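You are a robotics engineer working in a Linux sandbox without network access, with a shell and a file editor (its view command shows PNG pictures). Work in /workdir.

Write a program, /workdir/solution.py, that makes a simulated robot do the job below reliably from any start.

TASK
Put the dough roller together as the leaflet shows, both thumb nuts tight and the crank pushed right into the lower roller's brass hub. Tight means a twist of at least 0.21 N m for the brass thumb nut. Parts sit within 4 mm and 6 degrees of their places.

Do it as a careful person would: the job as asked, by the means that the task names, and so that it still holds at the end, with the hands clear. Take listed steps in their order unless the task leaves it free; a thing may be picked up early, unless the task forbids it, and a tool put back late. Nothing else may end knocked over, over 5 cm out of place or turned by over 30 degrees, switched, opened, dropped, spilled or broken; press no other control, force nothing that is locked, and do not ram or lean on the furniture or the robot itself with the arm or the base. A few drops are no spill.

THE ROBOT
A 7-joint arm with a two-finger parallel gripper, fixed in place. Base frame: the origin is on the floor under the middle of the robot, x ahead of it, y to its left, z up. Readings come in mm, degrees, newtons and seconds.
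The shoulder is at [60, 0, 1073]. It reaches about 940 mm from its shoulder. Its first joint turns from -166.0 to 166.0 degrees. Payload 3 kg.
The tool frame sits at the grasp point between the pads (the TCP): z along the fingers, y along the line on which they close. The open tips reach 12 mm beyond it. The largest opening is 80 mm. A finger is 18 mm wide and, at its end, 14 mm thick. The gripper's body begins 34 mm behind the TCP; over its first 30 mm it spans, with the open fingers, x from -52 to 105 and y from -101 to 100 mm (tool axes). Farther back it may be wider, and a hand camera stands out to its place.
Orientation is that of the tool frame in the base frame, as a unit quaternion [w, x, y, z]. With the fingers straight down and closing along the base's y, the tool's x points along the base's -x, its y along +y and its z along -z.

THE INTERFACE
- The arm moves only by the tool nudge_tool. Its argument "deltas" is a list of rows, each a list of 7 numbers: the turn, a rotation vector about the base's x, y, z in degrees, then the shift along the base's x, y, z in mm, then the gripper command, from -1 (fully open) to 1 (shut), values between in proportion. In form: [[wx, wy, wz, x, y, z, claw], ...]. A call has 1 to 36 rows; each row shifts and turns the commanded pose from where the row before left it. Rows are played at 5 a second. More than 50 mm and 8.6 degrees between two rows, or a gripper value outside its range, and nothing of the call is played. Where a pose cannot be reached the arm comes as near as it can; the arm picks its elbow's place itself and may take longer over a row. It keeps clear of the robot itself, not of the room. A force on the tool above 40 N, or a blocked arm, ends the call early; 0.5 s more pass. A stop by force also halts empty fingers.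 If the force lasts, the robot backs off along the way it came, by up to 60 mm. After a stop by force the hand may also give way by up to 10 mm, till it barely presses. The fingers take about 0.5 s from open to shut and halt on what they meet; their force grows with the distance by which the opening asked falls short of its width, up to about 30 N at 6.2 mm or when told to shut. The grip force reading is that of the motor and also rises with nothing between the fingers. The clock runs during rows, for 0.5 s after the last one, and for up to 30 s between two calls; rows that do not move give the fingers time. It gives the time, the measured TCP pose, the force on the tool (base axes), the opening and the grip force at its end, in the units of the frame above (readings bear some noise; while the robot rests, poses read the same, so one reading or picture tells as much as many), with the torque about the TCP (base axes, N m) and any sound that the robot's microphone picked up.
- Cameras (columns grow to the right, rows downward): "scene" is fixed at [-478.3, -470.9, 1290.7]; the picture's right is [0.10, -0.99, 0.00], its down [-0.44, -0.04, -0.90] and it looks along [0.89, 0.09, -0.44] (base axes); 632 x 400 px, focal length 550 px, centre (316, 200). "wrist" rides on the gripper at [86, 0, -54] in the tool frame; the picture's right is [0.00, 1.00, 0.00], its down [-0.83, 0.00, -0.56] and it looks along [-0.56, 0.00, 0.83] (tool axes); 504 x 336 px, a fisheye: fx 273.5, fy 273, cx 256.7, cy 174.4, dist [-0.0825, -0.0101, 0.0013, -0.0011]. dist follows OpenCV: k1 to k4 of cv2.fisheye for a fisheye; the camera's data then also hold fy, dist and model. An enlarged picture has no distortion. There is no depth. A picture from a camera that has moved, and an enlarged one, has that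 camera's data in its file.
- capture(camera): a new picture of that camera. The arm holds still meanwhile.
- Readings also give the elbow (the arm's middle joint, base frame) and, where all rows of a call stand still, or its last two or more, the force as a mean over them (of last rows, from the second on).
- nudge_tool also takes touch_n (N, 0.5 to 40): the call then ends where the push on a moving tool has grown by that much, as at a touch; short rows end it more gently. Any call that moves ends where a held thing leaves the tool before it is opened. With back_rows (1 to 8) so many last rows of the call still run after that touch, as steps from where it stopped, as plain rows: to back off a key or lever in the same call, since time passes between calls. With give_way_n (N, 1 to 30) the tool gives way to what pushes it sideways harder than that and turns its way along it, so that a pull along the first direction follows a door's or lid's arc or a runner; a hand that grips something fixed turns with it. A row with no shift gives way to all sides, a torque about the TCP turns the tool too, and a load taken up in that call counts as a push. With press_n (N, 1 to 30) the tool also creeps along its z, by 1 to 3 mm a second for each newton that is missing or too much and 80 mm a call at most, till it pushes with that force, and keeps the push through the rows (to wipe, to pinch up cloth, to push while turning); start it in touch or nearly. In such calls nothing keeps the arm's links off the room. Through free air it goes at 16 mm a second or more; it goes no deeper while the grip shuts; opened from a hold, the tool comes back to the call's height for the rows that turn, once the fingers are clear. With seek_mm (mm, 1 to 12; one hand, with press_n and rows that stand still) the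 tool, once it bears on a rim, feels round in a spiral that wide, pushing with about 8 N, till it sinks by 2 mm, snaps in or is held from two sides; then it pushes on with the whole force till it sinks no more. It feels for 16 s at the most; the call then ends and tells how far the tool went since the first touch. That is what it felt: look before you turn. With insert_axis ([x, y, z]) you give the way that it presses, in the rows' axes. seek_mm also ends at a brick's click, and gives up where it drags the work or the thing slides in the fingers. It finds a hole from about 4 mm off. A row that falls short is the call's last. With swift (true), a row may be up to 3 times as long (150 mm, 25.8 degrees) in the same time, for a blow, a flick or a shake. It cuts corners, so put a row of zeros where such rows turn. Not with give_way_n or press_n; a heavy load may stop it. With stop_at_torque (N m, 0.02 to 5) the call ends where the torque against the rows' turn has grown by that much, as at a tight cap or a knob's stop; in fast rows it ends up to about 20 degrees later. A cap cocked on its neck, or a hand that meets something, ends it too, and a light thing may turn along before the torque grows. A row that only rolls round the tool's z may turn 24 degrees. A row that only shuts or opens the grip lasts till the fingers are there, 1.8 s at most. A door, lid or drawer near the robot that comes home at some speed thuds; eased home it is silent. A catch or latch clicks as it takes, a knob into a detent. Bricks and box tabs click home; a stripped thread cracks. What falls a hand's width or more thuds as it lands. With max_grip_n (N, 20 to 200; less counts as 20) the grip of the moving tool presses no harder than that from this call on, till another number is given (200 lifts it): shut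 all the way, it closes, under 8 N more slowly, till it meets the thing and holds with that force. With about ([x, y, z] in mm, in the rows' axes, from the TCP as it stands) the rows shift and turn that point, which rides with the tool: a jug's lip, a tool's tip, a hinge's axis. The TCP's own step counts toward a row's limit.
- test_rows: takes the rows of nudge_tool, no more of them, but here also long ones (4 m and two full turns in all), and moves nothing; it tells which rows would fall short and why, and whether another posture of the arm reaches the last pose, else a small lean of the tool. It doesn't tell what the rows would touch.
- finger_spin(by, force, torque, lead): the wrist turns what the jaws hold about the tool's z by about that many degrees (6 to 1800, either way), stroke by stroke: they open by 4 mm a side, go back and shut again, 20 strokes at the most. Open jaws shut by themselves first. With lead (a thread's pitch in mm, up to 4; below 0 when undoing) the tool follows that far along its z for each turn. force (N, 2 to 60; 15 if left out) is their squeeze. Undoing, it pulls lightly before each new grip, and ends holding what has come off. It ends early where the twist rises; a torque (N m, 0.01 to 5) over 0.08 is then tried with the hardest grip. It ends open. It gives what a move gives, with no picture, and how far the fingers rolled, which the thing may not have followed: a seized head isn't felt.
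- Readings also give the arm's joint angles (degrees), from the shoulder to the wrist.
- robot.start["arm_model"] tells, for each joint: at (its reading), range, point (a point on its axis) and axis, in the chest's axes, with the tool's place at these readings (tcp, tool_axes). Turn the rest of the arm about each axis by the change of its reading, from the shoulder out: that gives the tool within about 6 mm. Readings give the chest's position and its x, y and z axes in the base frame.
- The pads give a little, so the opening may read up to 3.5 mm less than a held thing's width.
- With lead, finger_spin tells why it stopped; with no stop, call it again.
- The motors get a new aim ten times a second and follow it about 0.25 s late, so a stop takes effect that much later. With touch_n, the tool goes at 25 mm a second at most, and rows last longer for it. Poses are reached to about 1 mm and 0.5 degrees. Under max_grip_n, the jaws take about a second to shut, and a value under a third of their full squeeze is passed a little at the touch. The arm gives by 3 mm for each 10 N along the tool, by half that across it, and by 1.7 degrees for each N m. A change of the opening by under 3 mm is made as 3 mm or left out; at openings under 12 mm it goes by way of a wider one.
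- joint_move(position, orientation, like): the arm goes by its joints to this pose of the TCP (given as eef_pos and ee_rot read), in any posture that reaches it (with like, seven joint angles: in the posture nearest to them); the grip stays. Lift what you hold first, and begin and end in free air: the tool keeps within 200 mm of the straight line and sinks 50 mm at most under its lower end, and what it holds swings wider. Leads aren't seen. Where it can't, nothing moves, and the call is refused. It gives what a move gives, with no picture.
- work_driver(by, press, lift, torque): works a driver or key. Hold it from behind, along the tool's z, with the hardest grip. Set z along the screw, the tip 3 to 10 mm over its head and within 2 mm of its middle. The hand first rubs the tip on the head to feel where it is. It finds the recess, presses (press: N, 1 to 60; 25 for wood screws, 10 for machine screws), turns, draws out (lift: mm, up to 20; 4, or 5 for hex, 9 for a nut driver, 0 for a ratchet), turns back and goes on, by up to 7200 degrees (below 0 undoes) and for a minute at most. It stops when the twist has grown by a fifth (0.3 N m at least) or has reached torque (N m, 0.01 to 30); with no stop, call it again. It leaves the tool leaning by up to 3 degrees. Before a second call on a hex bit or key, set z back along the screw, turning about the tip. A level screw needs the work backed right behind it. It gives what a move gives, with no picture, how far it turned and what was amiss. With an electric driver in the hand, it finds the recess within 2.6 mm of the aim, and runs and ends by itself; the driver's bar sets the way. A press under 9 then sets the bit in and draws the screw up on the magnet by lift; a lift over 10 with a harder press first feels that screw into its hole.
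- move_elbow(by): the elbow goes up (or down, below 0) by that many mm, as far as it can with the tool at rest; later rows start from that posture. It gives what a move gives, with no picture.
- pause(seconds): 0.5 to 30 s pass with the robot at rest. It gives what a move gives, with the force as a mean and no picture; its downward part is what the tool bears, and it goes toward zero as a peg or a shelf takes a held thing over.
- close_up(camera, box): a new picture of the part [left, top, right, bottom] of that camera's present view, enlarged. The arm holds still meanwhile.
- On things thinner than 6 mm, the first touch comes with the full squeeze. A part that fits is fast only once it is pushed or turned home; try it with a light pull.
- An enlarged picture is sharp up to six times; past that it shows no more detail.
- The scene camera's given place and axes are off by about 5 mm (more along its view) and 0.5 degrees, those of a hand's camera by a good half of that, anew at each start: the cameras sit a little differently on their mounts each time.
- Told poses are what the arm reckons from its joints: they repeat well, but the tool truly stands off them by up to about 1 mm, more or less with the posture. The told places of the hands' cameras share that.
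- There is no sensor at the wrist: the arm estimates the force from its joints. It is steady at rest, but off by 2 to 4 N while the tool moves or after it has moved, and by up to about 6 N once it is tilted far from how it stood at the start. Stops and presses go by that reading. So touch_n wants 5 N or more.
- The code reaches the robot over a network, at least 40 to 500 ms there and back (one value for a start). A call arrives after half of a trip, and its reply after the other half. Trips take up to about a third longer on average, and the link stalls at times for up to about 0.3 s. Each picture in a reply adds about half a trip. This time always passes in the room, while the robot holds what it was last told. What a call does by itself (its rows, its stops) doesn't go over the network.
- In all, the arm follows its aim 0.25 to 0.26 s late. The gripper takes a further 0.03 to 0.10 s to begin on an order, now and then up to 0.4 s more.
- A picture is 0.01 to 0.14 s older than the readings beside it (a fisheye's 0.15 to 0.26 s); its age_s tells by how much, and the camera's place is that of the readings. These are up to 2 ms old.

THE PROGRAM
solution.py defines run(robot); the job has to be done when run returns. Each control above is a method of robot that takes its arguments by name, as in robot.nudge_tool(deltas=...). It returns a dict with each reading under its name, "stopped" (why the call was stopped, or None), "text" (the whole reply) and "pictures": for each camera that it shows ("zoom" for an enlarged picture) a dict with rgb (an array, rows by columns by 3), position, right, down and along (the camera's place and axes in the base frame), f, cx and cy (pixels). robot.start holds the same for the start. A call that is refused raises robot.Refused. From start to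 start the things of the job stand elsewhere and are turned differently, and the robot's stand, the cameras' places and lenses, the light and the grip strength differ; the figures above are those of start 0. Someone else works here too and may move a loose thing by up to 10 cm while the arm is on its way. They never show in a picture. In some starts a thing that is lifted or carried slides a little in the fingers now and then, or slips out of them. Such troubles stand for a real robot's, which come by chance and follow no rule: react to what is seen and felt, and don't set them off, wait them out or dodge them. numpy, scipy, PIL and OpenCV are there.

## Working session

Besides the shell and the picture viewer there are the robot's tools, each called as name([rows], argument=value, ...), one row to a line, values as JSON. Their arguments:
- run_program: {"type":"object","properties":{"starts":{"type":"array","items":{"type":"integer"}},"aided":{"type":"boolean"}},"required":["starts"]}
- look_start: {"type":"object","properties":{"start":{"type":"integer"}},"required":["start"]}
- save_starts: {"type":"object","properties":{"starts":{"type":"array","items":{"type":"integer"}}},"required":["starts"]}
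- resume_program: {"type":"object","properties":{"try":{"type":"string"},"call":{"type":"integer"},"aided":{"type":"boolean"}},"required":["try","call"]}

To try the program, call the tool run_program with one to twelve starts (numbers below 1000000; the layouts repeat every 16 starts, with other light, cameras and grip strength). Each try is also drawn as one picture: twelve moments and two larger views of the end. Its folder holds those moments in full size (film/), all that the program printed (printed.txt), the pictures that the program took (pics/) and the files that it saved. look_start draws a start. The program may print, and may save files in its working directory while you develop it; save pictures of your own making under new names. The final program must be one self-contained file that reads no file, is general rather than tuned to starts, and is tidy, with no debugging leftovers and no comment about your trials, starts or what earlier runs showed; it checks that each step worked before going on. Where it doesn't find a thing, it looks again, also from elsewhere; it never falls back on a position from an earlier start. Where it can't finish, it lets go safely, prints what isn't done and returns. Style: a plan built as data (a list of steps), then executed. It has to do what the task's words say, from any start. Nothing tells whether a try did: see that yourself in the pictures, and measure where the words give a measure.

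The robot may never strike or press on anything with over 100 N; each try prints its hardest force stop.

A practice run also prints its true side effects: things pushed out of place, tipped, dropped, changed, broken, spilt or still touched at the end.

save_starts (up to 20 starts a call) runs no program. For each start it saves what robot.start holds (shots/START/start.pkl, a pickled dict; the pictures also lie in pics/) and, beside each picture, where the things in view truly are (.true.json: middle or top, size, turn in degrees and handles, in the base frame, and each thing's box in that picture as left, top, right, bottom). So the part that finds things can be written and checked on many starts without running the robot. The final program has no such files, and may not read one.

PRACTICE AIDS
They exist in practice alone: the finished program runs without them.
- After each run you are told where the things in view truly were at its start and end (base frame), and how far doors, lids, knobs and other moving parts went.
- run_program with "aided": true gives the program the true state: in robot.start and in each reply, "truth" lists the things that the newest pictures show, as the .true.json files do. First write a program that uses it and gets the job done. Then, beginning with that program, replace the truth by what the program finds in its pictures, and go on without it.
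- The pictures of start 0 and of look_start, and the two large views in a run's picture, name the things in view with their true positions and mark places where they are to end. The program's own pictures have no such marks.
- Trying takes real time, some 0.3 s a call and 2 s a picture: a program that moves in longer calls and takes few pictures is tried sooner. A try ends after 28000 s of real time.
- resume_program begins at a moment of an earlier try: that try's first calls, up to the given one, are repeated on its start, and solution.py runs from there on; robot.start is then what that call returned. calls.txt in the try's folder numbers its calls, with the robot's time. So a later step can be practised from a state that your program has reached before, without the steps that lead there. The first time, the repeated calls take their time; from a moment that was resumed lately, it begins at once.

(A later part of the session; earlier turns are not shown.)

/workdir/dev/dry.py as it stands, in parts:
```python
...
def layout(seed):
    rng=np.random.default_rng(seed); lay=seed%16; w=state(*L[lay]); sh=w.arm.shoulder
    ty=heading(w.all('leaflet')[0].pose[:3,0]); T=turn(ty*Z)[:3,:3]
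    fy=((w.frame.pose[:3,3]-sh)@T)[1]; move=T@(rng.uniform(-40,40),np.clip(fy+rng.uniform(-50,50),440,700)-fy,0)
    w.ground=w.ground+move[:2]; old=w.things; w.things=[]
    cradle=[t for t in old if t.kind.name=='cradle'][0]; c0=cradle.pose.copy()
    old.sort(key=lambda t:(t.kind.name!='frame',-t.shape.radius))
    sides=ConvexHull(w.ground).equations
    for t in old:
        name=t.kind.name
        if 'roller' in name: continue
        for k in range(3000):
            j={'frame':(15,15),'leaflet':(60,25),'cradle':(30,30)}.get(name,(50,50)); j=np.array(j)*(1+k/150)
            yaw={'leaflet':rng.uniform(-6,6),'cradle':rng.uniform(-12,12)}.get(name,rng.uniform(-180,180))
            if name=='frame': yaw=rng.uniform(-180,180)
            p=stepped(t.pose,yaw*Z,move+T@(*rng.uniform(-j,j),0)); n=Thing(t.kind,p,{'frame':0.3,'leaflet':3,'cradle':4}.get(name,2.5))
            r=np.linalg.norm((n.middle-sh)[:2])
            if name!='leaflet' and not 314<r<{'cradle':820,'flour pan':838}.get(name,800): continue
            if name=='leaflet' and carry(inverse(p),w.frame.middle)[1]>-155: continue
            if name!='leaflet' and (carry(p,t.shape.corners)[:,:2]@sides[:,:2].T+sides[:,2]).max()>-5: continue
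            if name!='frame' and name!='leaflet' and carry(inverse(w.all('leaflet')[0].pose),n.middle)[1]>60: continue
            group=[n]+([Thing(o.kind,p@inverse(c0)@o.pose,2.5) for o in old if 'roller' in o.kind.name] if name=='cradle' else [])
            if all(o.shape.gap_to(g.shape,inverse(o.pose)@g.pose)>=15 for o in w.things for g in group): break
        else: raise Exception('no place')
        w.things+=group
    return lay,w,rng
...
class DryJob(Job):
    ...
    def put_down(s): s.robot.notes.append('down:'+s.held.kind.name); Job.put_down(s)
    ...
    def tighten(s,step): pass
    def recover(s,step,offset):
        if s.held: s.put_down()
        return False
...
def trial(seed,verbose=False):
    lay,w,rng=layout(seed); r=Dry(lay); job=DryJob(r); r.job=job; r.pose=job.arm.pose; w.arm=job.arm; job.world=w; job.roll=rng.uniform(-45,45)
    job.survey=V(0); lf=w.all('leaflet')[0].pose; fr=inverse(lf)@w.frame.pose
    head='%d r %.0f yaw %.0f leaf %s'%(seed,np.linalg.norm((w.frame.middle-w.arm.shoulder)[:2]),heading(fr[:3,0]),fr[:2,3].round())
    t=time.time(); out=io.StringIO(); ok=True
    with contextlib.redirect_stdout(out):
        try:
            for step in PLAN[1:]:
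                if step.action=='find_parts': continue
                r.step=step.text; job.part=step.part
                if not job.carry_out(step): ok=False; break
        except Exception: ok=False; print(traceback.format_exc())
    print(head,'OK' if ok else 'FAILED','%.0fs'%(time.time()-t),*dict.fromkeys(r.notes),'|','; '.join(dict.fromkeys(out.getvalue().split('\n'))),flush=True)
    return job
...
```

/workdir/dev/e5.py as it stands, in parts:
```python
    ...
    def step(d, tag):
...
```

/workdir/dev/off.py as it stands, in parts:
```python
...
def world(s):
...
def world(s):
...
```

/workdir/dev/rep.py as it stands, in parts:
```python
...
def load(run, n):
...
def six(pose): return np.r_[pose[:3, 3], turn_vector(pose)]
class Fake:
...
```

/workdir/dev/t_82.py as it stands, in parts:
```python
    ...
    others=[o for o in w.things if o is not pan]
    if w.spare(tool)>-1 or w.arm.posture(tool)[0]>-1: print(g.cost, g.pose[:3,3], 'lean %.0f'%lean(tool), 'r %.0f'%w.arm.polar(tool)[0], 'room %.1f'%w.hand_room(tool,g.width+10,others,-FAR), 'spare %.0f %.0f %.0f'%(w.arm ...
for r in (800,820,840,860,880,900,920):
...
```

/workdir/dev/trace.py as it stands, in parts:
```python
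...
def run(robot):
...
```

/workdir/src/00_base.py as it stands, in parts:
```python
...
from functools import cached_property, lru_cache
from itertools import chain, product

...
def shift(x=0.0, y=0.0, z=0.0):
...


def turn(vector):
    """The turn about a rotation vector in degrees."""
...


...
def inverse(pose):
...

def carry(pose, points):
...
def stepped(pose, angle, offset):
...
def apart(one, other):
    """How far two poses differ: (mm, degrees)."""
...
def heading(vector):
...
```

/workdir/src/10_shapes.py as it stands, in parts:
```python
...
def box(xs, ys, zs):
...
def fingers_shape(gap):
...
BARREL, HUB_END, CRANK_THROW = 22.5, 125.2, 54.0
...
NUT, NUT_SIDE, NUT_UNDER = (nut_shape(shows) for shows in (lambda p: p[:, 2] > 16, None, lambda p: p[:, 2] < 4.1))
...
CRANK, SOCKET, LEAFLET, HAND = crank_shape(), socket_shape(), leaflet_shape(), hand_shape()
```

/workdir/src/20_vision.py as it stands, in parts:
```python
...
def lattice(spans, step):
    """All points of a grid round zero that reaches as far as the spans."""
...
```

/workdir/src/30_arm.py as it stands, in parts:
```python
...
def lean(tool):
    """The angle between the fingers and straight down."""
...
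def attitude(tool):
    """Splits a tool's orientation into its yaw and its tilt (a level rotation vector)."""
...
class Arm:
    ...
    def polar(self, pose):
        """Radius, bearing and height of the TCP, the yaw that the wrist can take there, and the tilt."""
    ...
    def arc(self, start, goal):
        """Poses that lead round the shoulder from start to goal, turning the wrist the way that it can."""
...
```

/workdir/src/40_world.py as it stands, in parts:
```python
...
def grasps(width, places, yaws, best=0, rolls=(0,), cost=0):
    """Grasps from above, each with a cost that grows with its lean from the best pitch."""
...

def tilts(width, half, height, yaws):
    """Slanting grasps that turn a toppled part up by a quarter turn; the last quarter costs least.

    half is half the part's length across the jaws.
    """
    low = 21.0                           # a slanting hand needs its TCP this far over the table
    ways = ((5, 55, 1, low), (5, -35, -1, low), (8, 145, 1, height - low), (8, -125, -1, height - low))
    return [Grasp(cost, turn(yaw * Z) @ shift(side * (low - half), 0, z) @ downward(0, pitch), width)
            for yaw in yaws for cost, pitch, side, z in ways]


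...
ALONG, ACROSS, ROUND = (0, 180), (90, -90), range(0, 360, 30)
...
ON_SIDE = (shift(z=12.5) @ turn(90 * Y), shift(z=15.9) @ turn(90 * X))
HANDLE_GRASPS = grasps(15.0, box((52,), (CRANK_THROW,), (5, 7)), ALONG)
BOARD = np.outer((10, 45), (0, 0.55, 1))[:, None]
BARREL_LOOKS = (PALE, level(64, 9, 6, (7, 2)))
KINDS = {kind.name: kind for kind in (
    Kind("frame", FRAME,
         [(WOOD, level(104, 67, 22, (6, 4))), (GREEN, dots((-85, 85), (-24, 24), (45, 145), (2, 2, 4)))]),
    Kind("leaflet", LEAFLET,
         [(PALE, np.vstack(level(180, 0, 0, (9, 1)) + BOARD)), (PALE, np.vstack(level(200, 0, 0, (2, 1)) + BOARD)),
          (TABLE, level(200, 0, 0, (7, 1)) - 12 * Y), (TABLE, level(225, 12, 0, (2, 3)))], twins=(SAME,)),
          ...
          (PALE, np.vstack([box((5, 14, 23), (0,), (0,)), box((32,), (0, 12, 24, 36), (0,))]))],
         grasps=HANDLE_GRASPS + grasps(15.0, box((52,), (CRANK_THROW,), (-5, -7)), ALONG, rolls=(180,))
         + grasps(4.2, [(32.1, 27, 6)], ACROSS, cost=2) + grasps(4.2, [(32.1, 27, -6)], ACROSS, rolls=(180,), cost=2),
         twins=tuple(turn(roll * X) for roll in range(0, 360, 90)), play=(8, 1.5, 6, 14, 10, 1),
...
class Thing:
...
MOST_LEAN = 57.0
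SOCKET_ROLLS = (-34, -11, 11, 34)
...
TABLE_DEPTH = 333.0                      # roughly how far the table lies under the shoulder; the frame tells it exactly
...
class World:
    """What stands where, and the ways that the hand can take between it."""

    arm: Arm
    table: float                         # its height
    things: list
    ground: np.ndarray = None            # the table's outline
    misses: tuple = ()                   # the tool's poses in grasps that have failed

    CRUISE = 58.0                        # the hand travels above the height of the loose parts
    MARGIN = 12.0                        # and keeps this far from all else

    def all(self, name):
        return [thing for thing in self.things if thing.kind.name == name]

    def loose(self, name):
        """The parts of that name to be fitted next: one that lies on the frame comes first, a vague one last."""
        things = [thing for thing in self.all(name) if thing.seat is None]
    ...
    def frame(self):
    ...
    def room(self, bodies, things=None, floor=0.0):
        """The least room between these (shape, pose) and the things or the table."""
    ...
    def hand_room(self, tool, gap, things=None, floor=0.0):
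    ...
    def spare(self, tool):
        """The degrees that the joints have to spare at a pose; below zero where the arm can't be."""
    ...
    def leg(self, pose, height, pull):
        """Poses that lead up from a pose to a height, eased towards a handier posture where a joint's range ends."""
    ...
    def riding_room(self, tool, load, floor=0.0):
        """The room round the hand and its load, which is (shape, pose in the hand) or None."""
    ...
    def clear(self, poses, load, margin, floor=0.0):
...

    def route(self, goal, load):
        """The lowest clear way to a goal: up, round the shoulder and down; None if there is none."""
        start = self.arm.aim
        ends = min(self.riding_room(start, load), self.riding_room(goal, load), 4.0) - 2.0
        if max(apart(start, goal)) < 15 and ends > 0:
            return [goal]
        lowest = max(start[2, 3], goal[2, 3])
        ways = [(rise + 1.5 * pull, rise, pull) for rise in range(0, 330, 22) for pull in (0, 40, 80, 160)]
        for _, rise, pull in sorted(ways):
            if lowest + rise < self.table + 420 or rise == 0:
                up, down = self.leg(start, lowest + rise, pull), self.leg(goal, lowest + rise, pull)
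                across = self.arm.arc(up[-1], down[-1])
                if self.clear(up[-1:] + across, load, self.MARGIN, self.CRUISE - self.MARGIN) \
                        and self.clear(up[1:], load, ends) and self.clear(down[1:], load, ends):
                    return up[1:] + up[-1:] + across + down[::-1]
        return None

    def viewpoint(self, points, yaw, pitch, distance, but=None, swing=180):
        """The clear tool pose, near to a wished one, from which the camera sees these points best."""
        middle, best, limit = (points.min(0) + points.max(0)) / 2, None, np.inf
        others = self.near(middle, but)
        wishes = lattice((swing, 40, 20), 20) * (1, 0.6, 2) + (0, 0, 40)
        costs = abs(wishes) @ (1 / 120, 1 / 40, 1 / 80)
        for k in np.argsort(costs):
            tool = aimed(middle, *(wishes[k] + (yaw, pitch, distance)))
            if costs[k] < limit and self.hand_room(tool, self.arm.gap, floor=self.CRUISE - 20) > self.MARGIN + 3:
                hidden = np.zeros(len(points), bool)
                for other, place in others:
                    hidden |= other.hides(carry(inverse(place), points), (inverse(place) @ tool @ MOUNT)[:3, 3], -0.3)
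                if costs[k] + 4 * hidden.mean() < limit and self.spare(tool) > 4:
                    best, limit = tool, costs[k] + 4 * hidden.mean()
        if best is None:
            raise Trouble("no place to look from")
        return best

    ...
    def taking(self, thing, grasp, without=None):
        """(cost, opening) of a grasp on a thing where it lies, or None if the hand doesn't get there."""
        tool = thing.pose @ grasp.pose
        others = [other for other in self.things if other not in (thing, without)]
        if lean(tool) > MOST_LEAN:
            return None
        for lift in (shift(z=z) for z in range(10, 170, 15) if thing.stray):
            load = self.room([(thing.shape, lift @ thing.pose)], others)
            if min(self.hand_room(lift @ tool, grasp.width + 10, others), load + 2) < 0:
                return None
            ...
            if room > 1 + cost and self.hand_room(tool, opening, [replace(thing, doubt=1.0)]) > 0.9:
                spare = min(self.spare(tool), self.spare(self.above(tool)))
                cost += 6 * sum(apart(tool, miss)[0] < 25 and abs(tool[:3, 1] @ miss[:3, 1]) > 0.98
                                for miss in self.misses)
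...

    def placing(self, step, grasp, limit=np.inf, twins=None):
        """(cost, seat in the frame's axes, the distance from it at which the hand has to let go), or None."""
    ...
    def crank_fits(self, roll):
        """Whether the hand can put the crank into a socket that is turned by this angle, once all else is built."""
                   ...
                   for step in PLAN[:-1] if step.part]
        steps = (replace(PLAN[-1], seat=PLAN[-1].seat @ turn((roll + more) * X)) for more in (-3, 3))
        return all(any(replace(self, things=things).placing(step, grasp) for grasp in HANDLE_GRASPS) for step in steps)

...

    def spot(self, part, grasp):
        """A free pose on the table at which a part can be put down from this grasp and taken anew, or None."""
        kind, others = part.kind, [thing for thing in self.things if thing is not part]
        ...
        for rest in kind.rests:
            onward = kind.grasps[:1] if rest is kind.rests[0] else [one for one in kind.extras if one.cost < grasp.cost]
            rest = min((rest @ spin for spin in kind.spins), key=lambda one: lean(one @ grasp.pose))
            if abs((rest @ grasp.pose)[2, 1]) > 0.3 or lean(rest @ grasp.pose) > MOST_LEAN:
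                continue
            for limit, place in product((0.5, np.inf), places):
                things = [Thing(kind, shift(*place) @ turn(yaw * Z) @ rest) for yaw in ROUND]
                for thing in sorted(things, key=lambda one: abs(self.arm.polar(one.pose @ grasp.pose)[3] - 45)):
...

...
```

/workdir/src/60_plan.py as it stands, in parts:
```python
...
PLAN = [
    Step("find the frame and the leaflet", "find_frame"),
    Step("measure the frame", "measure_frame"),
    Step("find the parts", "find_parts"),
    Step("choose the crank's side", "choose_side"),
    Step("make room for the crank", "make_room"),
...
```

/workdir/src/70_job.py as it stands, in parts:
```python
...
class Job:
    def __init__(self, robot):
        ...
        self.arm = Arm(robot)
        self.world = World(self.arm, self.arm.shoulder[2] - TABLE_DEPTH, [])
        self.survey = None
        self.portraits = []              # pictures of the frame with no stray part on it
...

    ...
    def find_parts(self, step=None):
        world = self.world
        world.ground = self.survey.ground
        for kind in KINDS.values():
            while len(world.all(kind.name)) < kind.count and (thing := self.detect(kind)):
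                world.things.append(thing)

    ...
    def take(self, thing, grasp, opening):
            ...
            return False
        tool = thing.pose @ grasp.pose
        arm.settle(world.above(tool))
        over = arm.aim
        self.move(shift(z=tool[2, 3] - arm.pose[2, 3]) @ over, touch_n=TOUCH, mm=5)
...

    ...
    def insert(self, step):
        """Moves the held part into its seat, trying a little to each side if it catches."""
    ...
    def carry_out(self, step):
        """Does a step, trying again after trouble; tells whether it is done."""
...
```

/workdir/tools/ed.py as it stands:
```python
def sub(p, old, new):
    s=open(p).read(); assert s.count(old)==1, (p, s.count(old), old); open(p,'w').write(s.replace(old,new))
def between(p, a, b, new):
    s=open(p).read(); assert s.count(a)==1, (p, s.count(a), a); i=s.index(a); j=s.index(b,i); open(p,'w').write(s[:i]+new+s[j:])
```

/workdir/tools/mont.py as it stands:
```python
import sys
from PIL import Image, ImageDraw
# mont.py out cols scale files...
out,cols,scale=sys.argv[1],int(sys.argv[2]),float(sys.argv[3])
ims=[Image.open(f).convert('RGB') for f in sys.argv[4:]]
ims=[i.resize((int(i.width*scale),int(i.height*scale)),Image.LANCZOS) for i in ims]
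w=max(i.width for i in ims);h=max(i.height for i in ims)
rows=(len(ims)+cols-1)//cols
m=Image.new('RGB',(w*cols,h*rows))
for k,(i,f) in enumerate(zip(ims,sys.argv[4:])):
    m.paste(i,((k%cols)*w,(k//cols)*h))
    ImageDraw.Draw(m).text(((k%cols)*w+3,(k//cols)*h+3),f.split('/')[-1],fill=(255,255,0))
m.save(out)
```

```bash
cd /workdir && cat > /tmp/dd.py <<'EOF'
import sys; sys.path.insert(0,'/workdir/dev')
from dry import *
import dry
def once(self,step):
    try: getattr(self,step.action)(step); return True
    except Trouble as e:
        print(step.text,e,[f.name for f in traceback.extract_tb(e.__traceback__)]); return False
DryJob.carry_out=once
_route=World.route
def route(self,goal,load):
    r=_route(self,goal,load)
    if r is None: dry.last=(self.arm.aim.copy(),goal,load)
    return r
World.route=route
def plan_view(job,name):
    w=job.world; im=np.full((800,1100,3),255,np.uint8); ty=heading(w.all('leaflet')[0].pose[:3,0]); B=inverse(shift(*w.arm.shoulder[:2],0)@turn(ty*Z))
    P=lambda p:(np.array([550,780])+carry(B,p)[:,:2]*(0.7,-0.7)).astype(np.int32)
    items=[(t.shape,t.pose,(0,0,0)) for t in w.things]+[(HAND,w.arm.aim,(255,0,0))]
    for sh,pose,c in items:
        for so in sh.solids: cv2.polylines(im,[cv2.convexHull(P(carry(pose,so)))],True,c,1)
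    cv2.circle(im,(550,780),10,(0,0,255)); cv2.imwrite(name,im)
if __name__=='__main__':
  for seed in map(int,sys.argv[1].split(',')):
    dry.last=None; job=trial(seed); w=job.world; plan_view(job,f'/tmp/p{seed}.png')
    job.robot.start=None; pickle.dump(dict(things=[(t.kind.name,t.pose,t.doubt,t.seat) for t in w.things],table=w.table,ground=w.ground,aim=job.arm.aim,gap=job.arm.gap,roll=job.roll,last=dry.last and dry.last[:2],grasp=job.grasp and (job.grasp.pose,job.grasp.width),held=job.held and job.held.kind.name),open(f'/tmp/s{seed}.pkl','wb'))
    print('roll',job.roll,'choices',[w.crank_fits(r) for r in SOCKET_ROLLS],'held',job.held and job.held.kind.name)
    if dry.last: print('route from',job.arm.polar(dry.last[0]),'to',job.arm.polar(dry.last[1]),'spare',w.spare(dry.last[0]),w.spare(dry.last[1]),'room',w.riding_room(dry.last[1],dry.last[2]))
EOF
(timeout 500 python /tmp/dd.py 0,17,61 > /tmp/d0.txt 2>&1 &  timeout 500 python /tmp/dd.py 20,21,13 > /tmp/d1.txt 2>&1; wait); cat /tmp/d0.txt /tmp/d1.txt | cut -c1-400; python tools/mont.py /tmp/o.png 3 0.55 /tmp/p{0,17,61,20,21,13}.png
```

```text
0 r 556 yaw 149 leaf [ 125. -201.] FAILED 34s down:drive roller down:crank | crank into the brass hub the hand can't get at the crank ['once', 'put_crank', 'put_in', 'fetch']; 
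roll 5.526069079520063 choices [False, True, True, True] held None
17 r 481 yaw -23 leaf [   8. -170.] FAILED 33s down:bearing block | crank into the brass hub the arm does not get to a pose ['once', 'put_crank', 'put_in', 'fetch', 'take', 'take', 'travel']; 
roll 15.628216353892377 choices [True, True, True, False] held None
route from [ 500.    27.8 1089.9  100.7   -0.     0. ] to [347.2  31.4 819.9 -39.8  -1.8 -11.9] spare 47.980683224119005 8 room 2.8795618480911402
61 r 716 yaw 83 leaf [ 138. -160.] FAILED 32s unreach@run both thumb nuts down:move unreach@run both thumb nuts down:at_nut NUT room 13 spare -7 unreach@run both thumb nuts down:__exit__ unreach@look at the frame with the nuts:measure_frame down:crank | There is no room for the crank on the side that the leaflet shows; it goes to the other one.; crank into the brass hub the hand can't get at the c
roll 7.055254654036766 choices [True, True, True, True] held None
20 r 642 yaw -165 leaf [  -3. -159.] FAILED 25s down:crank | crank into the brass hub the hand can't get at the crank ['once', 'put_crank', 'put_in', 'fetch']; 
roll -0.3419124900763535 choices [True, True, True, True] held None
21 r 465 yaw 167 leaf [ -73. -277.] FAILED 26s | crank into the brass hub the arm does not get to a pose ['once', 'put_crank', 'put_in', 'fetch', 'take', 'take', 'travel']; 
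roll 36.722404984566325 choices [True, True, True, True] held None
route from [ 500.    72.5 1090.5  -60.     0.    -0. ] to [295.6  43.9 820.5 100.9  -6.9  -9.8] spare 48.09343354535363 3.4015005976186785 room 18.15896777528649
13 r 686 yaw 63 leaf [  35. -193.] OK 23s | There is no room for the crank on the side that the leaflet shows; it goes to the other one.; 
roll 7.440763250822563 choices [True, True, True, True] held None
```

View /tmp/o.png

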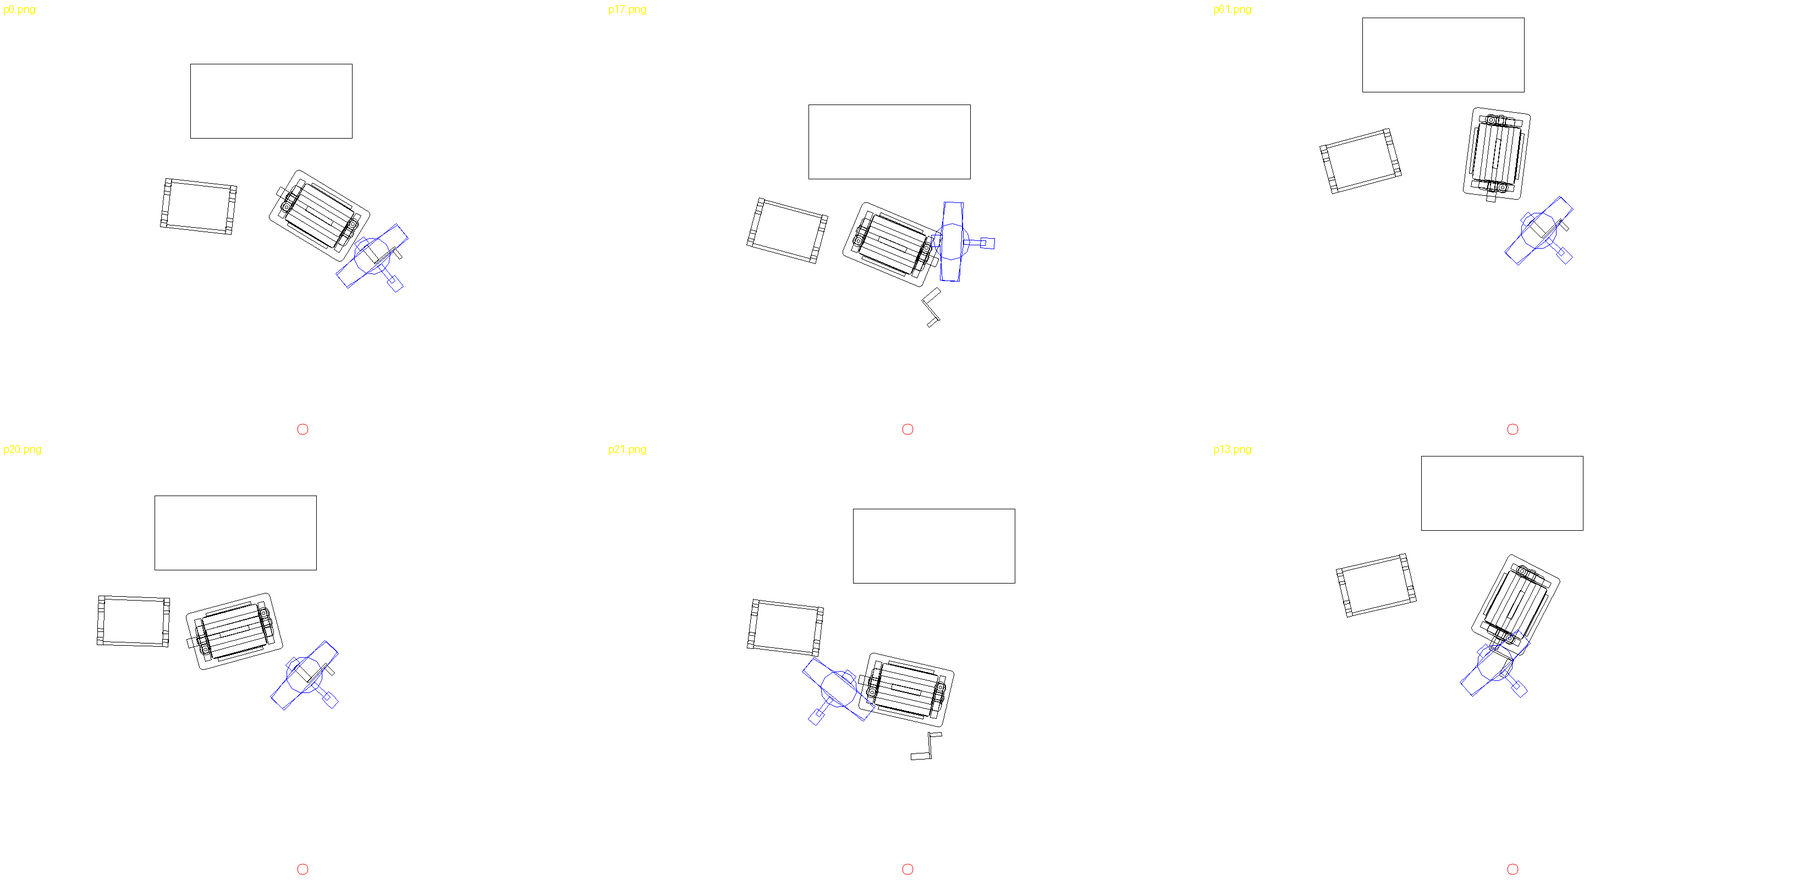

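```bash
cd /workdir && PYTHONPATH=tools python - <<'EOF'
from ed import *
W='src/40_world.py'
between(W,'    def route(self, goal, load):','    def viewpoint(','''    def way_over(self, start, goal, load, ends):
        """The lowest way that leads up, round the shoulder and down, or None; ends is the room at its ends."""
        lowest = max(start[2, 3], goal[2, 3])
        ways = [(rise + 1.5 * pull, rise, pull) for rise in range(0, 330, 22) for pull in (0, 40, 80, 160)]
        for _, rise, pull in sorted(ways):
            if lowest + rise < self.table + 420 or rise == 0:
                up, down = self.leg(start, lowest + rise, pull), self.leg(goal, lowest + rise, pull)
                across = self.arm.arc(up[-1], down[-1])
                if self.clear(up[-1:] + across, load, self.MARGIN, self.CRUISE - self.MARGIN) \\
                        and self.clear(up[1:], load, ends) and self.clear(down[1:], load, ends):
                    return up[1:] + up[-1:] + across + down[::-1]
        return None

    def sidestep(self, pose, load, ends):
        """The nearest pose, level with this one, from which the hand can rise freely."""
        for aside in sorted(lattice((150, 150, 0), 30), key=np.linalg.norm):
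            way = [shift(*(aside * share)) @ pose for share in (0.25, 0.5, 0.75, 1)]
            if self.clear(way, load, ends) and self.clear(self.leg(way[-1], self.table + 350, 0), load, self.MARGIN):
                return way[-1]
        return pose

    def route(self, goal, load):
        """A clear way to a goal, stepping aside at its ends if it has to; None if there is none."""
        start = self.arm.aim
        ends = min(self.riding_room(start, load), self.riding_room(goal, load), 4.0) - 2.0
        if max(apart(start, goal)) < 15 and ends > 0:
            return [goal]
        if way := self.way_over(start, goal, load, ends):
            return way
        first, last = (self.sidestep(pose, load, ends) for pose in (start, goal))
        way = self.way_over(first, last, load, ends)
        return way and [first, *way, goal]

''')
sub(W,'''        tool = thing.pose @ grasp.pose
        others = [other for other in self.things if other not in (thing, without)]
''','''        tool = thing.pose @ grasp.pose
        above, others = self.above(tool), [other for other in self.things if other not in (thing, without)]
''')
sub(W,'''                spare = min(self.spare(tool), self.spare(self.above(tool)))
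''','''                spare = min(self.spare(tool), self.spare(above)) * (self.hand_room(above, opening, others) > 0)
''')
sub(W,'''            onward = kind.grasps[:1] if rest is kind.rests[0] else [one for one in kind.extras if one.cost < grasp.cost]
            rest = min((rest @ spin for spin in kind.spins), key=lambda one: lean(one @ grasp.pose))
            if abs((rest @ grasp.pose)[2, 1]) > 0.3 or lean(rest @ grasp.pose) > MOST_LEAN:
                continue
''','''            rest = min((rest @ spin for spin in kind.spins), key=lambda one: lean(one @ grasp.pose))
            if abs((rest @ grasp.pose)[2, 1]) > 0.3 or lean(rest @ grasp.pose) > MOST_LEAN:
                continue
            onward = self.onward(kind, rest, grasp)
''')
sub(W,'''    def spot(self, part, grasp):
''','''    def onward(self, kind, rest, grasp):
        """The grasps by which a part, put down in this rest from this grasp, gets nearer to its seat."""
        if kind.small and rest[2, 2] < 0.5:
            return [one for one in kind.extras if one.cost < grasp.cost]
        ways = (one for one in sorted(kind.grasps, key=lambda one: one.cost) if lean(rest @ one.pose) < MOST_LEAN)
        return list(islice((one for one in ways if kind.name != self.step.part or self.placing(self.step, one)), 3))

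    def spot(self, part, grasp):
''')
sub(W,'''    misses: tuple = ()                   # the tool's poses in grasps that have failed
''','''    misses: tuple = ()                   # the tool's poses in grasps that have failed
    step: "Step" = None                  # the step for which a part is being fetched
''')
sub('src/00_base.py','from itertools import chain, product','from itertools import chain, islice, product')
sub('src/70_job.py','''        self.world = World(self.arm, self.arm.shoulder[2] - TABLE_DEPTH, [])
''','''        self.world = World(self.arm, self.arm.shoulder[2] - TABLE_DEPTH, [], step=PLAN[0])
''')
sub('src/70_job.py','''        world = self.world
        for _ in range(14):
''','''        world = self.world
        world.step = step
        for _ in range(14):
''')
sub('dev/dry.py','job.world=w;','job.world=w; w.step=PLAN[0];')
EOF
(timeout 500 python dev/dry.py 0,17,61 > /tmp/d0.txt 2>&1 &  timeout 500 python dev/dry.py 20,21,13 > /tmp/d1.txt 2>&1; wait); cat /tmp/d0.txt /tmp/d1.txt | cut -c1-400
```

```text
0 r 556 yaw 149 leaf [ 125. -201.] FAILED 242s down:drive roller | crank into the brass hub: the hand can't get at the crank; 
17 r 481 yaw -23 leaf [   8. -170.] OK 34s down:bearing block down:crank | 
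61 r 716 yaw 83 leaf [ 138. -160.] OK 29s unreach@run both thumb nuts down:move unreach@run both thumb nuts down:at_nut NUT room 13 spare -7 unreach@run both thumb nuts down:__exit__ unreach@look at the frame with the nuts:measure_frame down:crank | There is no room for the crank on the side that the leaflet shows; it goes to the other one.; 
20 r 642 yaw -165 leaf [  -3. -159.] OK 20s down:crank | 
21 r 465 yaw 167 leaf [ -73. -277.] OK 25s | 
13 r 686 yaw 63 leaf [  35. -193.] OK 24s down:crank | There is no room for the crank on the side that the leaflet shows; it goes to the other one.; 
```

```bash
cd /workdir && cat > /tmp/e.py <<'EOF'
import sys; sys.path.insert(0,'/workdir/dev')
from rep import *
def world(seed):
    s=pickle.load(open(f'/tmp/s{seed}.pkl','rb'))
    w=World(Arm(Fake(seed%16)),s['table'],[Thing(KINDS[n],p,d,se) for n,p,d,se in s['things']],s['ground'])
    w.step=replace(PLAN[-1],seat=PLAN[-1].seat@turn(s['roll']*X)); w.arm.aim=s['aim']; w.arm.gap=s['gap']
    return w,s
if __name__=='__main__':
    w,s=world(int(sys.argv[1])); c,=w.all('crank'); print(six(c.pose))
    for g in c.kind.grasps:
        p=w.placing(w.step,g)
        if p:
            tool=w.frame.pose@p[1]@g.pose
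            print('%.1f'%g.cost,g.pose[:3,3],'lean %.0f'%lean(c.pose@g.pose),attitude(g.pose),'cost %.1f'%p[0],w.arm.polar(tool),w.spare(tool),[w.taking(Thing(c.kind,stepped(c.pose,y*Z,0)),g,c) is not None for y in range(0,360,60)], '%.1f'%w.hand_room(c.pose@g.pose,g.width+10,[replace(c,doubt=1.0)]))
EOF
python /tmp/e.py 0
```

```text
[ 240.3 -478.6  748.1    0.     0.     0. ]
4.0 [52. 54.  5.] lean 32 (np.float64(-0.0), array([ 0., 32., -0.])) cost 0.6 [597.7 -28.5 839.5  49.5  -6.   31.9] 50.860091460261785 [False, False, False, False, False, False] -2.2
5.2 [52. 54.  5.] lean 42 (np.float64(-0.0), array([ 0., 42., -0.])) cost 0.6 [597.7 -28.5 839.5  50.   -9.7  41.2] 42.17443307813811 [False, False, False, False, False, False] -2.3
4.0 [52. 54.  7.] lean 32 (np.float64(-0.0), array([ 0., 32., -0.])) cost 0.6 [597.9 -28.6 841.5  49.5  -6.   31.9] 50.841398215712815 [False, False, False, False, False, False] -0.2
5.2 [52. 54.  7.] lean 42 (np.float64(-0.0), array([ 0., 42., -0.])) cost 0.6 [597.9 -28.6 841.5  50.   -9.7  41.2] 42.167833645093694 [False, False, False, False, False, False] -0.3
0.0 [52. 54. -5.] lean 180 (np.float64(-4.239002649797545e-06), array([ 0., -0.,  0.])) cost 0.6 [681.3 -34.6 829.1  53.9   5.2   1.9] 50.81515545307338 [False, False, False, False, False, False] -287.0
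0.5 [52. 54. -5.] lean 176 (np.float64(179.9999999999998), array([  0., 176.,  -0.])) cost 0.6 [681.3 -34.6 829.1  54.1   3.9   5.6] 48.23184119723376 [False, False, False, False, False, False] -289.6
0.5 [52. 54. -5.] lean 176 (np.float64(-179.9999999999998), array([   0., -176.,    0.])) cost 0.6 [681.3 -34.6 829.1  53.8   6.5  -1.9] 47.38941658263528 [False, False, False, False, False, False] -289.6
1.0 [52. 54. -5.] lean 172 (np.float64(179.9999999999999), array([  0., 172.,  -0.])) cost 0.6 [681.3 -34.6 829.1  54.3   2.5   9.4] 45.388613647700595 [False, False, False, False, False, False] -290.7
1.0 [52. 54. -5.] lean 172 (np.float64(-179.9999999999999), array([   0., -172.,    0.])) cost 0.7 [681.3 -34.6 829.1  53.6   7.8  -5.7] 44.285234288265 [False, False, False, False, False, False] -290.7
1.5 [52. 54. -5.] lean 168 (np.float64(179.99999999999994), array([  0., 168.,  -0.])) cost 0.6 [681.3 -34.6 829.1  54.5   1.1  13.2] 42.31694861400352 [False, False, False, False, False, False] -290.4
1.5 [52. 54. -5.] lean 168 (np.float64(-179.99999999999994), array([   0., -168.,    0.])) cost 1.2 [681.3 -34.6 829.1  53.4   9.1  -9.5] 37.28865523066058 [False, False, False, False, False, False] -290.4
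2.0 [52. 54. -5.] lean 164 (np.float64(179.99999999999994), array([  0., 164.,  -0.])) cost 0.6 [681.3 -34.6 829.1  54.7  -0.2  16.9] 39.01482636650495 [False, False, False, False, False, False] -288.7
2.0 [52. 54. -5.] lean 164 (np.float64(-179.99999999999994), array([   0., -164.,    0.])) cost 1.5 [681.3 -34.6 829.1  53.2  10.4 -13.3] 28.809241724883847 [False, False, False, False, False, False] -288.7
3.0 [52. 54. -5.] lean 156 (np.float64(179.99999999999997), array([  0., 156.,  -0.])) cost 1.5 [681.3 -34.6 829.1  55.1  -3.1  24.4] 31.337711568440028 [False, False, False, False, False, False] -281.0
4.0 [52. 54. -5.] lean 148 (np.float64(179.99999999999997), array([  0., 148.,  -0.])) cost 4.8 [681.3 -34.6 829.1  55.5  -6.   31.9] 22.298861994419575 [False, False, False, False, False, False] -267.8
1.5 [52. 54. -5.] lean 168 (np.float64(7.377623883412823e-14), array([   0., -168.,    0.])) cost 3.5 [ 681.3  -34.6  829.1 -126.6    9.1   -9.5] 7.634116783806363 [False, False, False, False, False, False] -290.4
2.0 [52. 54. -5.] lean 164 (np.float64(5.69431901921017e-14), array([   0., -164.,    0.])) cost 2.6 [ 681.3  -34.6  829.1 -126.8   10.4  -13.3] 12.45061740332443 [False, False, False, False, False, False] -288.7
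0.0 [52. 54. -7.] lean 180 (np.float64(-4.239002649797545e-06), array([ 0., -0.,  0.])) cost 0.6 [681.4 -34.6 831.1  54.    5.2   1.9] 50.82570621199959 [False, False, False, False, False, False] -289.0
0.5 [52. 54. -7.] lean 176 (np.float64(179.9999999999998), array([  0., 176.,  -0.])) cost 0.6 [681.4 -34.6 831.1  54.1   3.9   5.6] 48.21009337363378 [False, False, False, False, False, False] -291.6
0.5 [52. 54. -7.] lean 176 (np.float64(-179.9999999999998), array([   0., -176.,    0.])) cost 0.6 [681.4 -34.6 831.1  53.8   6.5  -1.9] 47.58456238136457 [False, False, False, False, False, False] -291.6
1.0 [52. 54. -7.] lean 172 (np.float64(179.9999999999999), array([  0., 172.,  -0.])) cost 0.6 [681.4 -34.6 831.1  54.3   2.5   9.4] 45.364071147784784 [False, False, False, False, False, False] -292.7
1.0 [52. 54. -7.] lean 172 (np.float64(-179.9999999999999), array([   0., -172.,    0.])) cost 0.6 [681.4 -34.6 831.1  53.6   7.8  -5.7] 44.478515791064524 [False, False, False, False, False, False] -292.7
1.5 [52. 54. -7.] lean 168 (np.float64(179.99999999999994), array([  0., 168.,  -0.])) cost 0.6 [681.4 -34.6 831.1  54.5   1.1  13.2] 42.29041210872532 [False, False, False, False, False, False] -292.4
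1.5 [52. 54. -7.] lean 168 (np.float64(-179.99999999999994), array([   0., -168.,    0.])) cost 1.0 [681.4 -34.6 831.1  53.4   9.1  -9.5] 39.25746066787762 [False, False, False, False, False, False] -292.4
2.0 [52. 54. -7.] lean 164 (np.float64(179.99999999999994), array([  0., 164.,  -0.])) cost 0.6 [681.4 -34.6 831.1  54.7  -0.2  16.9] 38.98712155371264 [False, False, False, False, False, False] -290.7
2.0 [52. 54. -7.] lean 164 (np.float64(-179.99999999999994), array([   0., -164.,    0.])) cost 1.4 [681.4 -34.6 831.1  53.2  10.4 -13.3] 30.762822248828954 [False, False, False, False, False, False] -290.7
3.0 [52. 54. -7.] lean 156 (np.float64(179.99999999999997), array([  0., 156.,  -0.])) cost 1.2 [681.4 -34.6 831.1  55.1  -3.1  24.4] 31.309319293604275 [False, False, False, False, False, False] -283.0
4.0 [52. 54. -7.] lean 148 (np.float64(179.99999999999997), array([  0., 148.,  -0.])) cost 4.4 [681.4 -34.6 831.1  55.5  -6.   31.9] 22.275341138060234 [False, False, False, False, False, False] -269.8
1.5 [52. 54. -7.] lean 168 (np.float64(7.377623883412823e-14), array([   0., -168.,    0.])) cost 3.5 [ 681.4  -34.6  831.1 -126.6    9.1   -9.5] 7.575200930887249 [False, False, False, False, False, False] -292.4
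2.0 [52. 54. -7.] lean 164 (np.float64(5.69431901921017e-14), array([   0., -164.,    0.])) cost 2.6 [ 681.4  -34.6  831.1 -126.8   10.4  -13.3] 12.370916198510898 [False, False, False, False, False, False] -290.7
```

```bash
cd /workdir && PYTHONPATH=tools python - <<'EOF'
from ed import *
W='src/40_world.py'
sub(W,'''def tilts(width, half, height, yaws):''','''def handle_grasps(roll):
    """Grasps on the crank's handle that reach about as far down as the table lets them."""
    return [replace(grasp, pose=shift(52, CRANK_THROW) @ turn(roll * X)
                    @ shift(z=-depth - carry(grasp.pose, fingers_shape(30).corners)[:, 2].min()) @ grasp.pose)
            for depth in (6.8, 5.4) for grasp in grasps(15.0, [(0, 0, 0)], ALONG)]


def tilts(width, half, height, yaws):''')
sub(W,'''HANDLE_GRASPS = grasps(15.0, box((52,), (CRANK_THROW,), (5, 7)), ALONG)
''','''HANDLE_GRASPS = handle_grasps(0)
''')
sub(W,'''         grasps=HANDLE_GRASPS + grasps(15.0, box((52,), (CRANK_THROW,), (-5, -7)), ALONG, rolls=(180,))
''','''         grasps=HANDLE_GRASPS + handle_grasps(180)
''')
EOF
python - <<'EOF'
import sys; sys.path.insert(0,'/workdir/dev')
from rep import *
for g in HANDLE_GRASPS[:12]: print(g.cost,g.pose[:3,3],attitude(g.pose))
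print(Arm(Fake(0)).limits)
EOF
(timeout 560 python dev/dry.py 0,1,2,3,4,5,6,7,8,9,10,11,12,13,14,15,16,17,18,19,20,21,22,23,24 > /tmp/d0.txt 2>&1 &  timeout 560 python dev/dry.py 63 90 > /tmp/d1.txt 2>&1; wait); cat /tmp/d0.txt /tmp/d1.txt | sed 's/down:bearing block/db/; s/down:pressure pad/dp/; s/unreach@run.*measure_frame/UNREACH/' | cut -c1-200
```

```text
0.0 [52.  54.   5.2] (np.float64(-0.0), array([ 0., -0.,  0.]))
0.5 [52.  54.   5.8] (np.float64(-0.0), array([ 0.,  4., -0.]))
0.5 [52.  54.   5.8] (np.float64(-0.0), array([ 0., -4.,  0.]))
1.0 [52.  54.   6.4] (np.float64(-0.0), array([ 0.,  8., -0.]))
1.0 [52.  54.   6.4] (np.float64(-0.0), array([ 0., -8.,  0.]))
1.5 [52.  54.   6.9] (np.float64(-0.0), array([ 0., 12., -0.]))
1.5 [52.  54.   6.9] (np.float64(-0.0), array([  0., -12.,   0.]))
2.0 [52.  54.   7.4] (np.float64(-0.0), array([ 0., 16., -0.]))
2.0 [52.  54.   7.4] (np.float64(-0.0), array([  0., -16.,   0.]))
3.0 [52. 54.  8.] (np.float64(-0.0), array([ 0., 24., -0.]))
4.0 [52.  54.   8.4] (np.float64(-0.0), array([ 0., 32., -0.]))
5.25 [52.  54.   8.5] (np.float64(-0.0), array([ 0., 42., -0.]))
[[-164.  164.]
 [ -99.   99.]
 [-164.  164.]
 [   6.  174.]
 [-164.  164.]
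 [ -33.  179.]
 [-209.  119.]]
0 r 556 yaw 149 leaf [ 125. -201.] OK 24s down:drive roller | 
1 r 555 yaw -7 leaf [  34. -188.] OK 18s | 
2 r 620 yaw 85 leaf [ 168. -187.] OK 27s aside:crank down:crank aside:bearing block db drawn | 
3 r 521 yaw -14 leaf [ 140. -198.] OK 21s db | 
4 r 609 yaw -62 leaf [  16. -178.] OK 19s | 
5 r 483 yaw -37 leaf [  30. -255.] OK 20s db | 
6 r 567 yaw 138 leaf [ -32. -229.] OK 26s down:drive roller db dp | 
7 r 510 yaw 119 leaf [-112. -202.] OK 23s db | 
8 r 624 yaw 140 leaf [  72. -217.] OK 21s | 
9 r 580 yaw 128 leaf [  40. -196.] OK 26s aside:bearing block db drawn | 
10 r 555 yaw 139 leaf [ 157. -280.] OK 20s db | 
11 r 636 yaw -125 leaf [ -40. -185.] OK 21s db | 
12 r 718 yaw -103 leaf [ 150. -167.] OK 22s UNREACH | 
13 r 686 yaw 63 leaf [  35. -193.] OK 22s down:crank | There is no room for the crank on the side that the leaflet shows; it goes to the other one.; 
14 r 519 yaw -98 leaf [  92. -263.] OK 18s | 
15 r 475 yaw 167 leaf [-150. -267.] OK 21s down:drive roller | 
16 r 576 yaw -174 leaf [  49. -163.] OK 20s | 
17 r 481 yaw -23 leaf [   8. -170.] OK 33s db down:crank | 
18 r 670 yaw 24 leaf [ 103. -202.] OK 23s | 
19 r 584 yaw 94 leaf [ 175. -172.] OK 27s aside:bearing block db aside:pressure pad dp drawn | 
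20 r 642 yaw -165 leaf [  -3. -159.] OK 19s down:crank | 
21 r 465 yaw 167 leaf [ -73. -277.] OK 17s | 
22 r 568 yaw -87 leaf [ 100. -230.] OK 24s db dp | 
23 r 466 yaw 113 leaf [-112. -212.] OK 22s db | 
24 r 558 yaw -163 leaf [  35. -271.] OK 21s db | 
63 r 496 yaw 177 leaf [-115. -251.] OK 18s | 
64 r 581 yaw -145 leaf [  86. -189.] OK 21s roll | 
65 r 512 yaw 60 leaf [  98. -222.] OK 19s | 
66 r 658 yaw 127 leaf [ 112. -168.] OK 26s aside:crank down:crank drawn roll db | 
67 r 509 yaw -7 leaf [ 222. -186.] OK 19s | 
68 r 663 yaw 55 leaf [ -27. -191.] OK 27s aside:pressure pad dp drawn db | 
69 r 468 yaw 119 leaf [ -18. -275.] OK 18s | 
70 r 595 yaw 74 leaf [   8. -248.] OK 27s db down:crank | 
71 r 455 yaw -176 leaf [-100. -228.] OK 17s | 
72 r 518 yaw 109 leaf [  58. -255.] FAILED 285s down:crank | crank into the brass hub: the hand can't get at the crank; 
73 r 561 yaw 170 leaf [  64. -207.] OK 22s db dp | 
74 r 585 yaw -88 leaf [  29. -291.] OK 18s | 
75 r 623 yaw -179 leaf [ -21. -175.] OK 20s db | 
```

```bash
cd /workdir && (timeout 560 python dev/dry.py 76 96 > /tmp/d1.txt 2>&1 & timeout 500 python /tmp/dd.py 72 2>&1 | cut -c1-300; python /tmp/e.py 72 | grep -v "lean 1[0-9][0-9]" | cut -c1-220; wait);  cat /tmp/d1.txt | sed 's/down:bearing block/db/; s/down:pressure pad/dp/; s/unreach@run.*measure_frame/UNREACH/' | cut -c1-200
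```

```text
72 r 518 yaw 109 leaf [  58. -255.] FAILED 54s down:crank | crank into the brass hub the hand can't get at the crank ['once', 'put_crank', 'put_in', 'fetch']; 
roll -39.233467269244606 choices [False, True, True, True] held None
[560.  159.4 748.4   0.    0.    0. ]
76 r 732 yaw -75 leaf [ 156. -160.] FAILED 458s db | second lower bearing block: the hand can't get at the bearing block; 
77 r 687 yaw -138 leaf [  92. -166.] OK 18s | 
78 r 573 yaw -91 leaf [  51. -280.] OK 20s | 
79 r 451 yaw 164 leaf [-112. -253.] OK 24s down:flour pan db | 
80 r 533 yaw -102 leaf [  82. -190.] OK 21s | 
```

```bash
cd /workdir && PYTHONPATH=tools python - <<'EOF'
from ed import *
W='src/40_world.py'
sub(W,'for more in (-3, 3))','for more in (0, -3, 3))')
sub('dev/dry.py',"{'cradle':820,'flour pan':838}","{'cradle':820,'flour pan':838,'frame':705}")
sub('dev/dry.py',"""    def recover(s,step,offset):
""","""    def carry_out(s,step):
        for attempt in range(2):
            try:
                if s.held: s.put_down()
                getattr(s,step.action)(step); return True
            except Trouble as e:
                print(step.text,':',e)
                if 'get at' in str(e): break
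        return False
    def recover(s,step,offset):
""")
EOF
cat > /tmp/sum.sh <<'EOF'
cat "$@" | sed 's/down:bearing block/db/; s/down:pressure pad/dp/; s/unreach@run.*measure_frame/UNREACH/; s/There is no room.*other one/OTHERSIDE/' | cut -c1-220 > /tmp/all.txt; wc -l < /tmp/all.txt; grep -v "OK.*| $" /tmp/all.txt; grep "unreach\|UNREACH\|NUT\|NOTD" /tmp/all.txt | grep "OK.*| $"
EOF
nohup python dev/dry.py 72 132 > /tmp/d0.txt 2>&1 &
nohup python dev/dry.py 132 192 > /tmp/d1.txt 2>&1 &
sleep 570; bash /tmp/sum.sh /tmp/d0.txt /tmp/d1.txt
```

```text
45
83 r 499 yaw -77 leaf [ 162. -193.] FAILED 16s | second upper bearing block : the hand can't get at the bearing block; 
132 r 674 yaw 30 leaf [ -12. -155.] OK 38s NOTDRAWN roll | 
151 r 459 yaw -18 leaf [-177. -225.] OK 25s unreach@first upper bearing block:let_go db | 
```

```bash
sleep 575; bash /tmp/sum.sh /tmp/d0.txt /tmp/d1.txt
```

```text
96
83 r 499 yaw -77 leaf [ 162. -193.] FAILED 16s | second upper bearing block : the hand can't get at the bearing block; 
156 r 648 yaw 86 leaf [ 178. -166.] OK 26s NOTDRAWN down:crank | OTHERSIDE.; 
160 r 565 yaw -48 leaf [ 102. -191.] FAILED 21s | crank into the brass hub : the hand can't get at the crank; 
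164 r 605 yaw 159 leaf [ -11. -161.] FAILED 16s down:drive roller roll | plain roller : the hand can't get at the plain roller; 
132 r 674 yaw 30 leaf [ -12. -155.] OK 38s NOTDRAWN roll | 
151 r 459 yaw -18 leaf [-177. -225.] OK 25s unreach@first upper bearing block:let_go db | 
159 r 464 yaw -104 leaf [ -36. -232.] OK 31s unreach@crank into the brass hub:move | 
```

```bash
cd /workdir && sleep 200; bash /tmp/sum.sh /tmp/d0.txt /tmp/d1.txt; pkill -f dry.py; (timeout 300 python /tmp/dd.py 83,160,132 > /tmp/e0.txt 2>&1 &  timeout 300 python /tmp/dd.py 164,156 > /tmp/e1.txt 2>&1; wait); cat /tmp/e0.txt /tmp/e1.txt | cut -c1-300; python tools/mont.py /tmp/o.png 3 0.6 /tmp/p{83,160,164,156,132}.png
```

```text
113
83 r 499 yaw -77 leaf [ 162. -193.] FAILED 16s | second upper bearing block : the hand can't get at the bearing block; 
156 r 648 yaw 86 leaf [ 178. -166.] OK 26s NOTDRAWN down:crank | OTHERSIDE.; 
160 r 565 yaw -48 leaf [ 102. -191.] FAILED 21s | crank into the brass hub : the hand can't get at the crank; 
164 r 605 yaw 159 leaf [ -11. -161.] FAILED 16s down:drive roller roll | plain roller : the hand can't get at the plain roller; 
132 r 674 yaw 30 leaf [ -12. -155.] OK 38s NOTDRAWN roll | 
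151 r 459 yaw -18 leaf [-177. -225.] OK 25s unreach@first upper bearing block:let_go db | 
159 r 464 yaw -104 leaf [ -36. -232.] OK 31s unreach@crank into the brass hub:move | 
185 r 595 yaw -134 leaf [  39. -222.] OK 27s db down:crank unreach@crank into the brass hub:let_go | 
83 r 499 yaw -77 leaf [ 162. -193.] FAILED 18s | second upper bearing block the hand can't get at the bearing block ['once', 'put_in', 'fetch']; 
roll -44.59801185275473 choices [True, True, True, True] held None
160 r 565 yaw -48 leaf [ 102. -191.] FAILED 24s | crank into the brass hub the hand can't get at the crank ['once', 'put_crank', 'put_in', 'fetch']; 
roll -33.53396877274929 choices [True, True, True, True] held None
132 r 674 yaw 30 leaf [ -12. -155.] OK 40s NOTDRAWN roll | 
roll 37.672145131361106 choices [False, False, False, True] held None
164 r 605 yaw 159 leaf [ -11. -161.] FAILED 21s down:drive roller roll | plain roller the hand can't get at the plain roller ['once', 'put_in', 'fetch']; 
roll -36.82310443358804 choices [True, True, False, False] held None
156 r 648 yaw 86 leaf [ 178. -166.] OK 29s NOTDRAWN down:crank | There is no room for the crank on the side that the leaflet shows; it goes to the other one.; 
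roll -37.899547498909165 choices [True, True, True, True] held None
```

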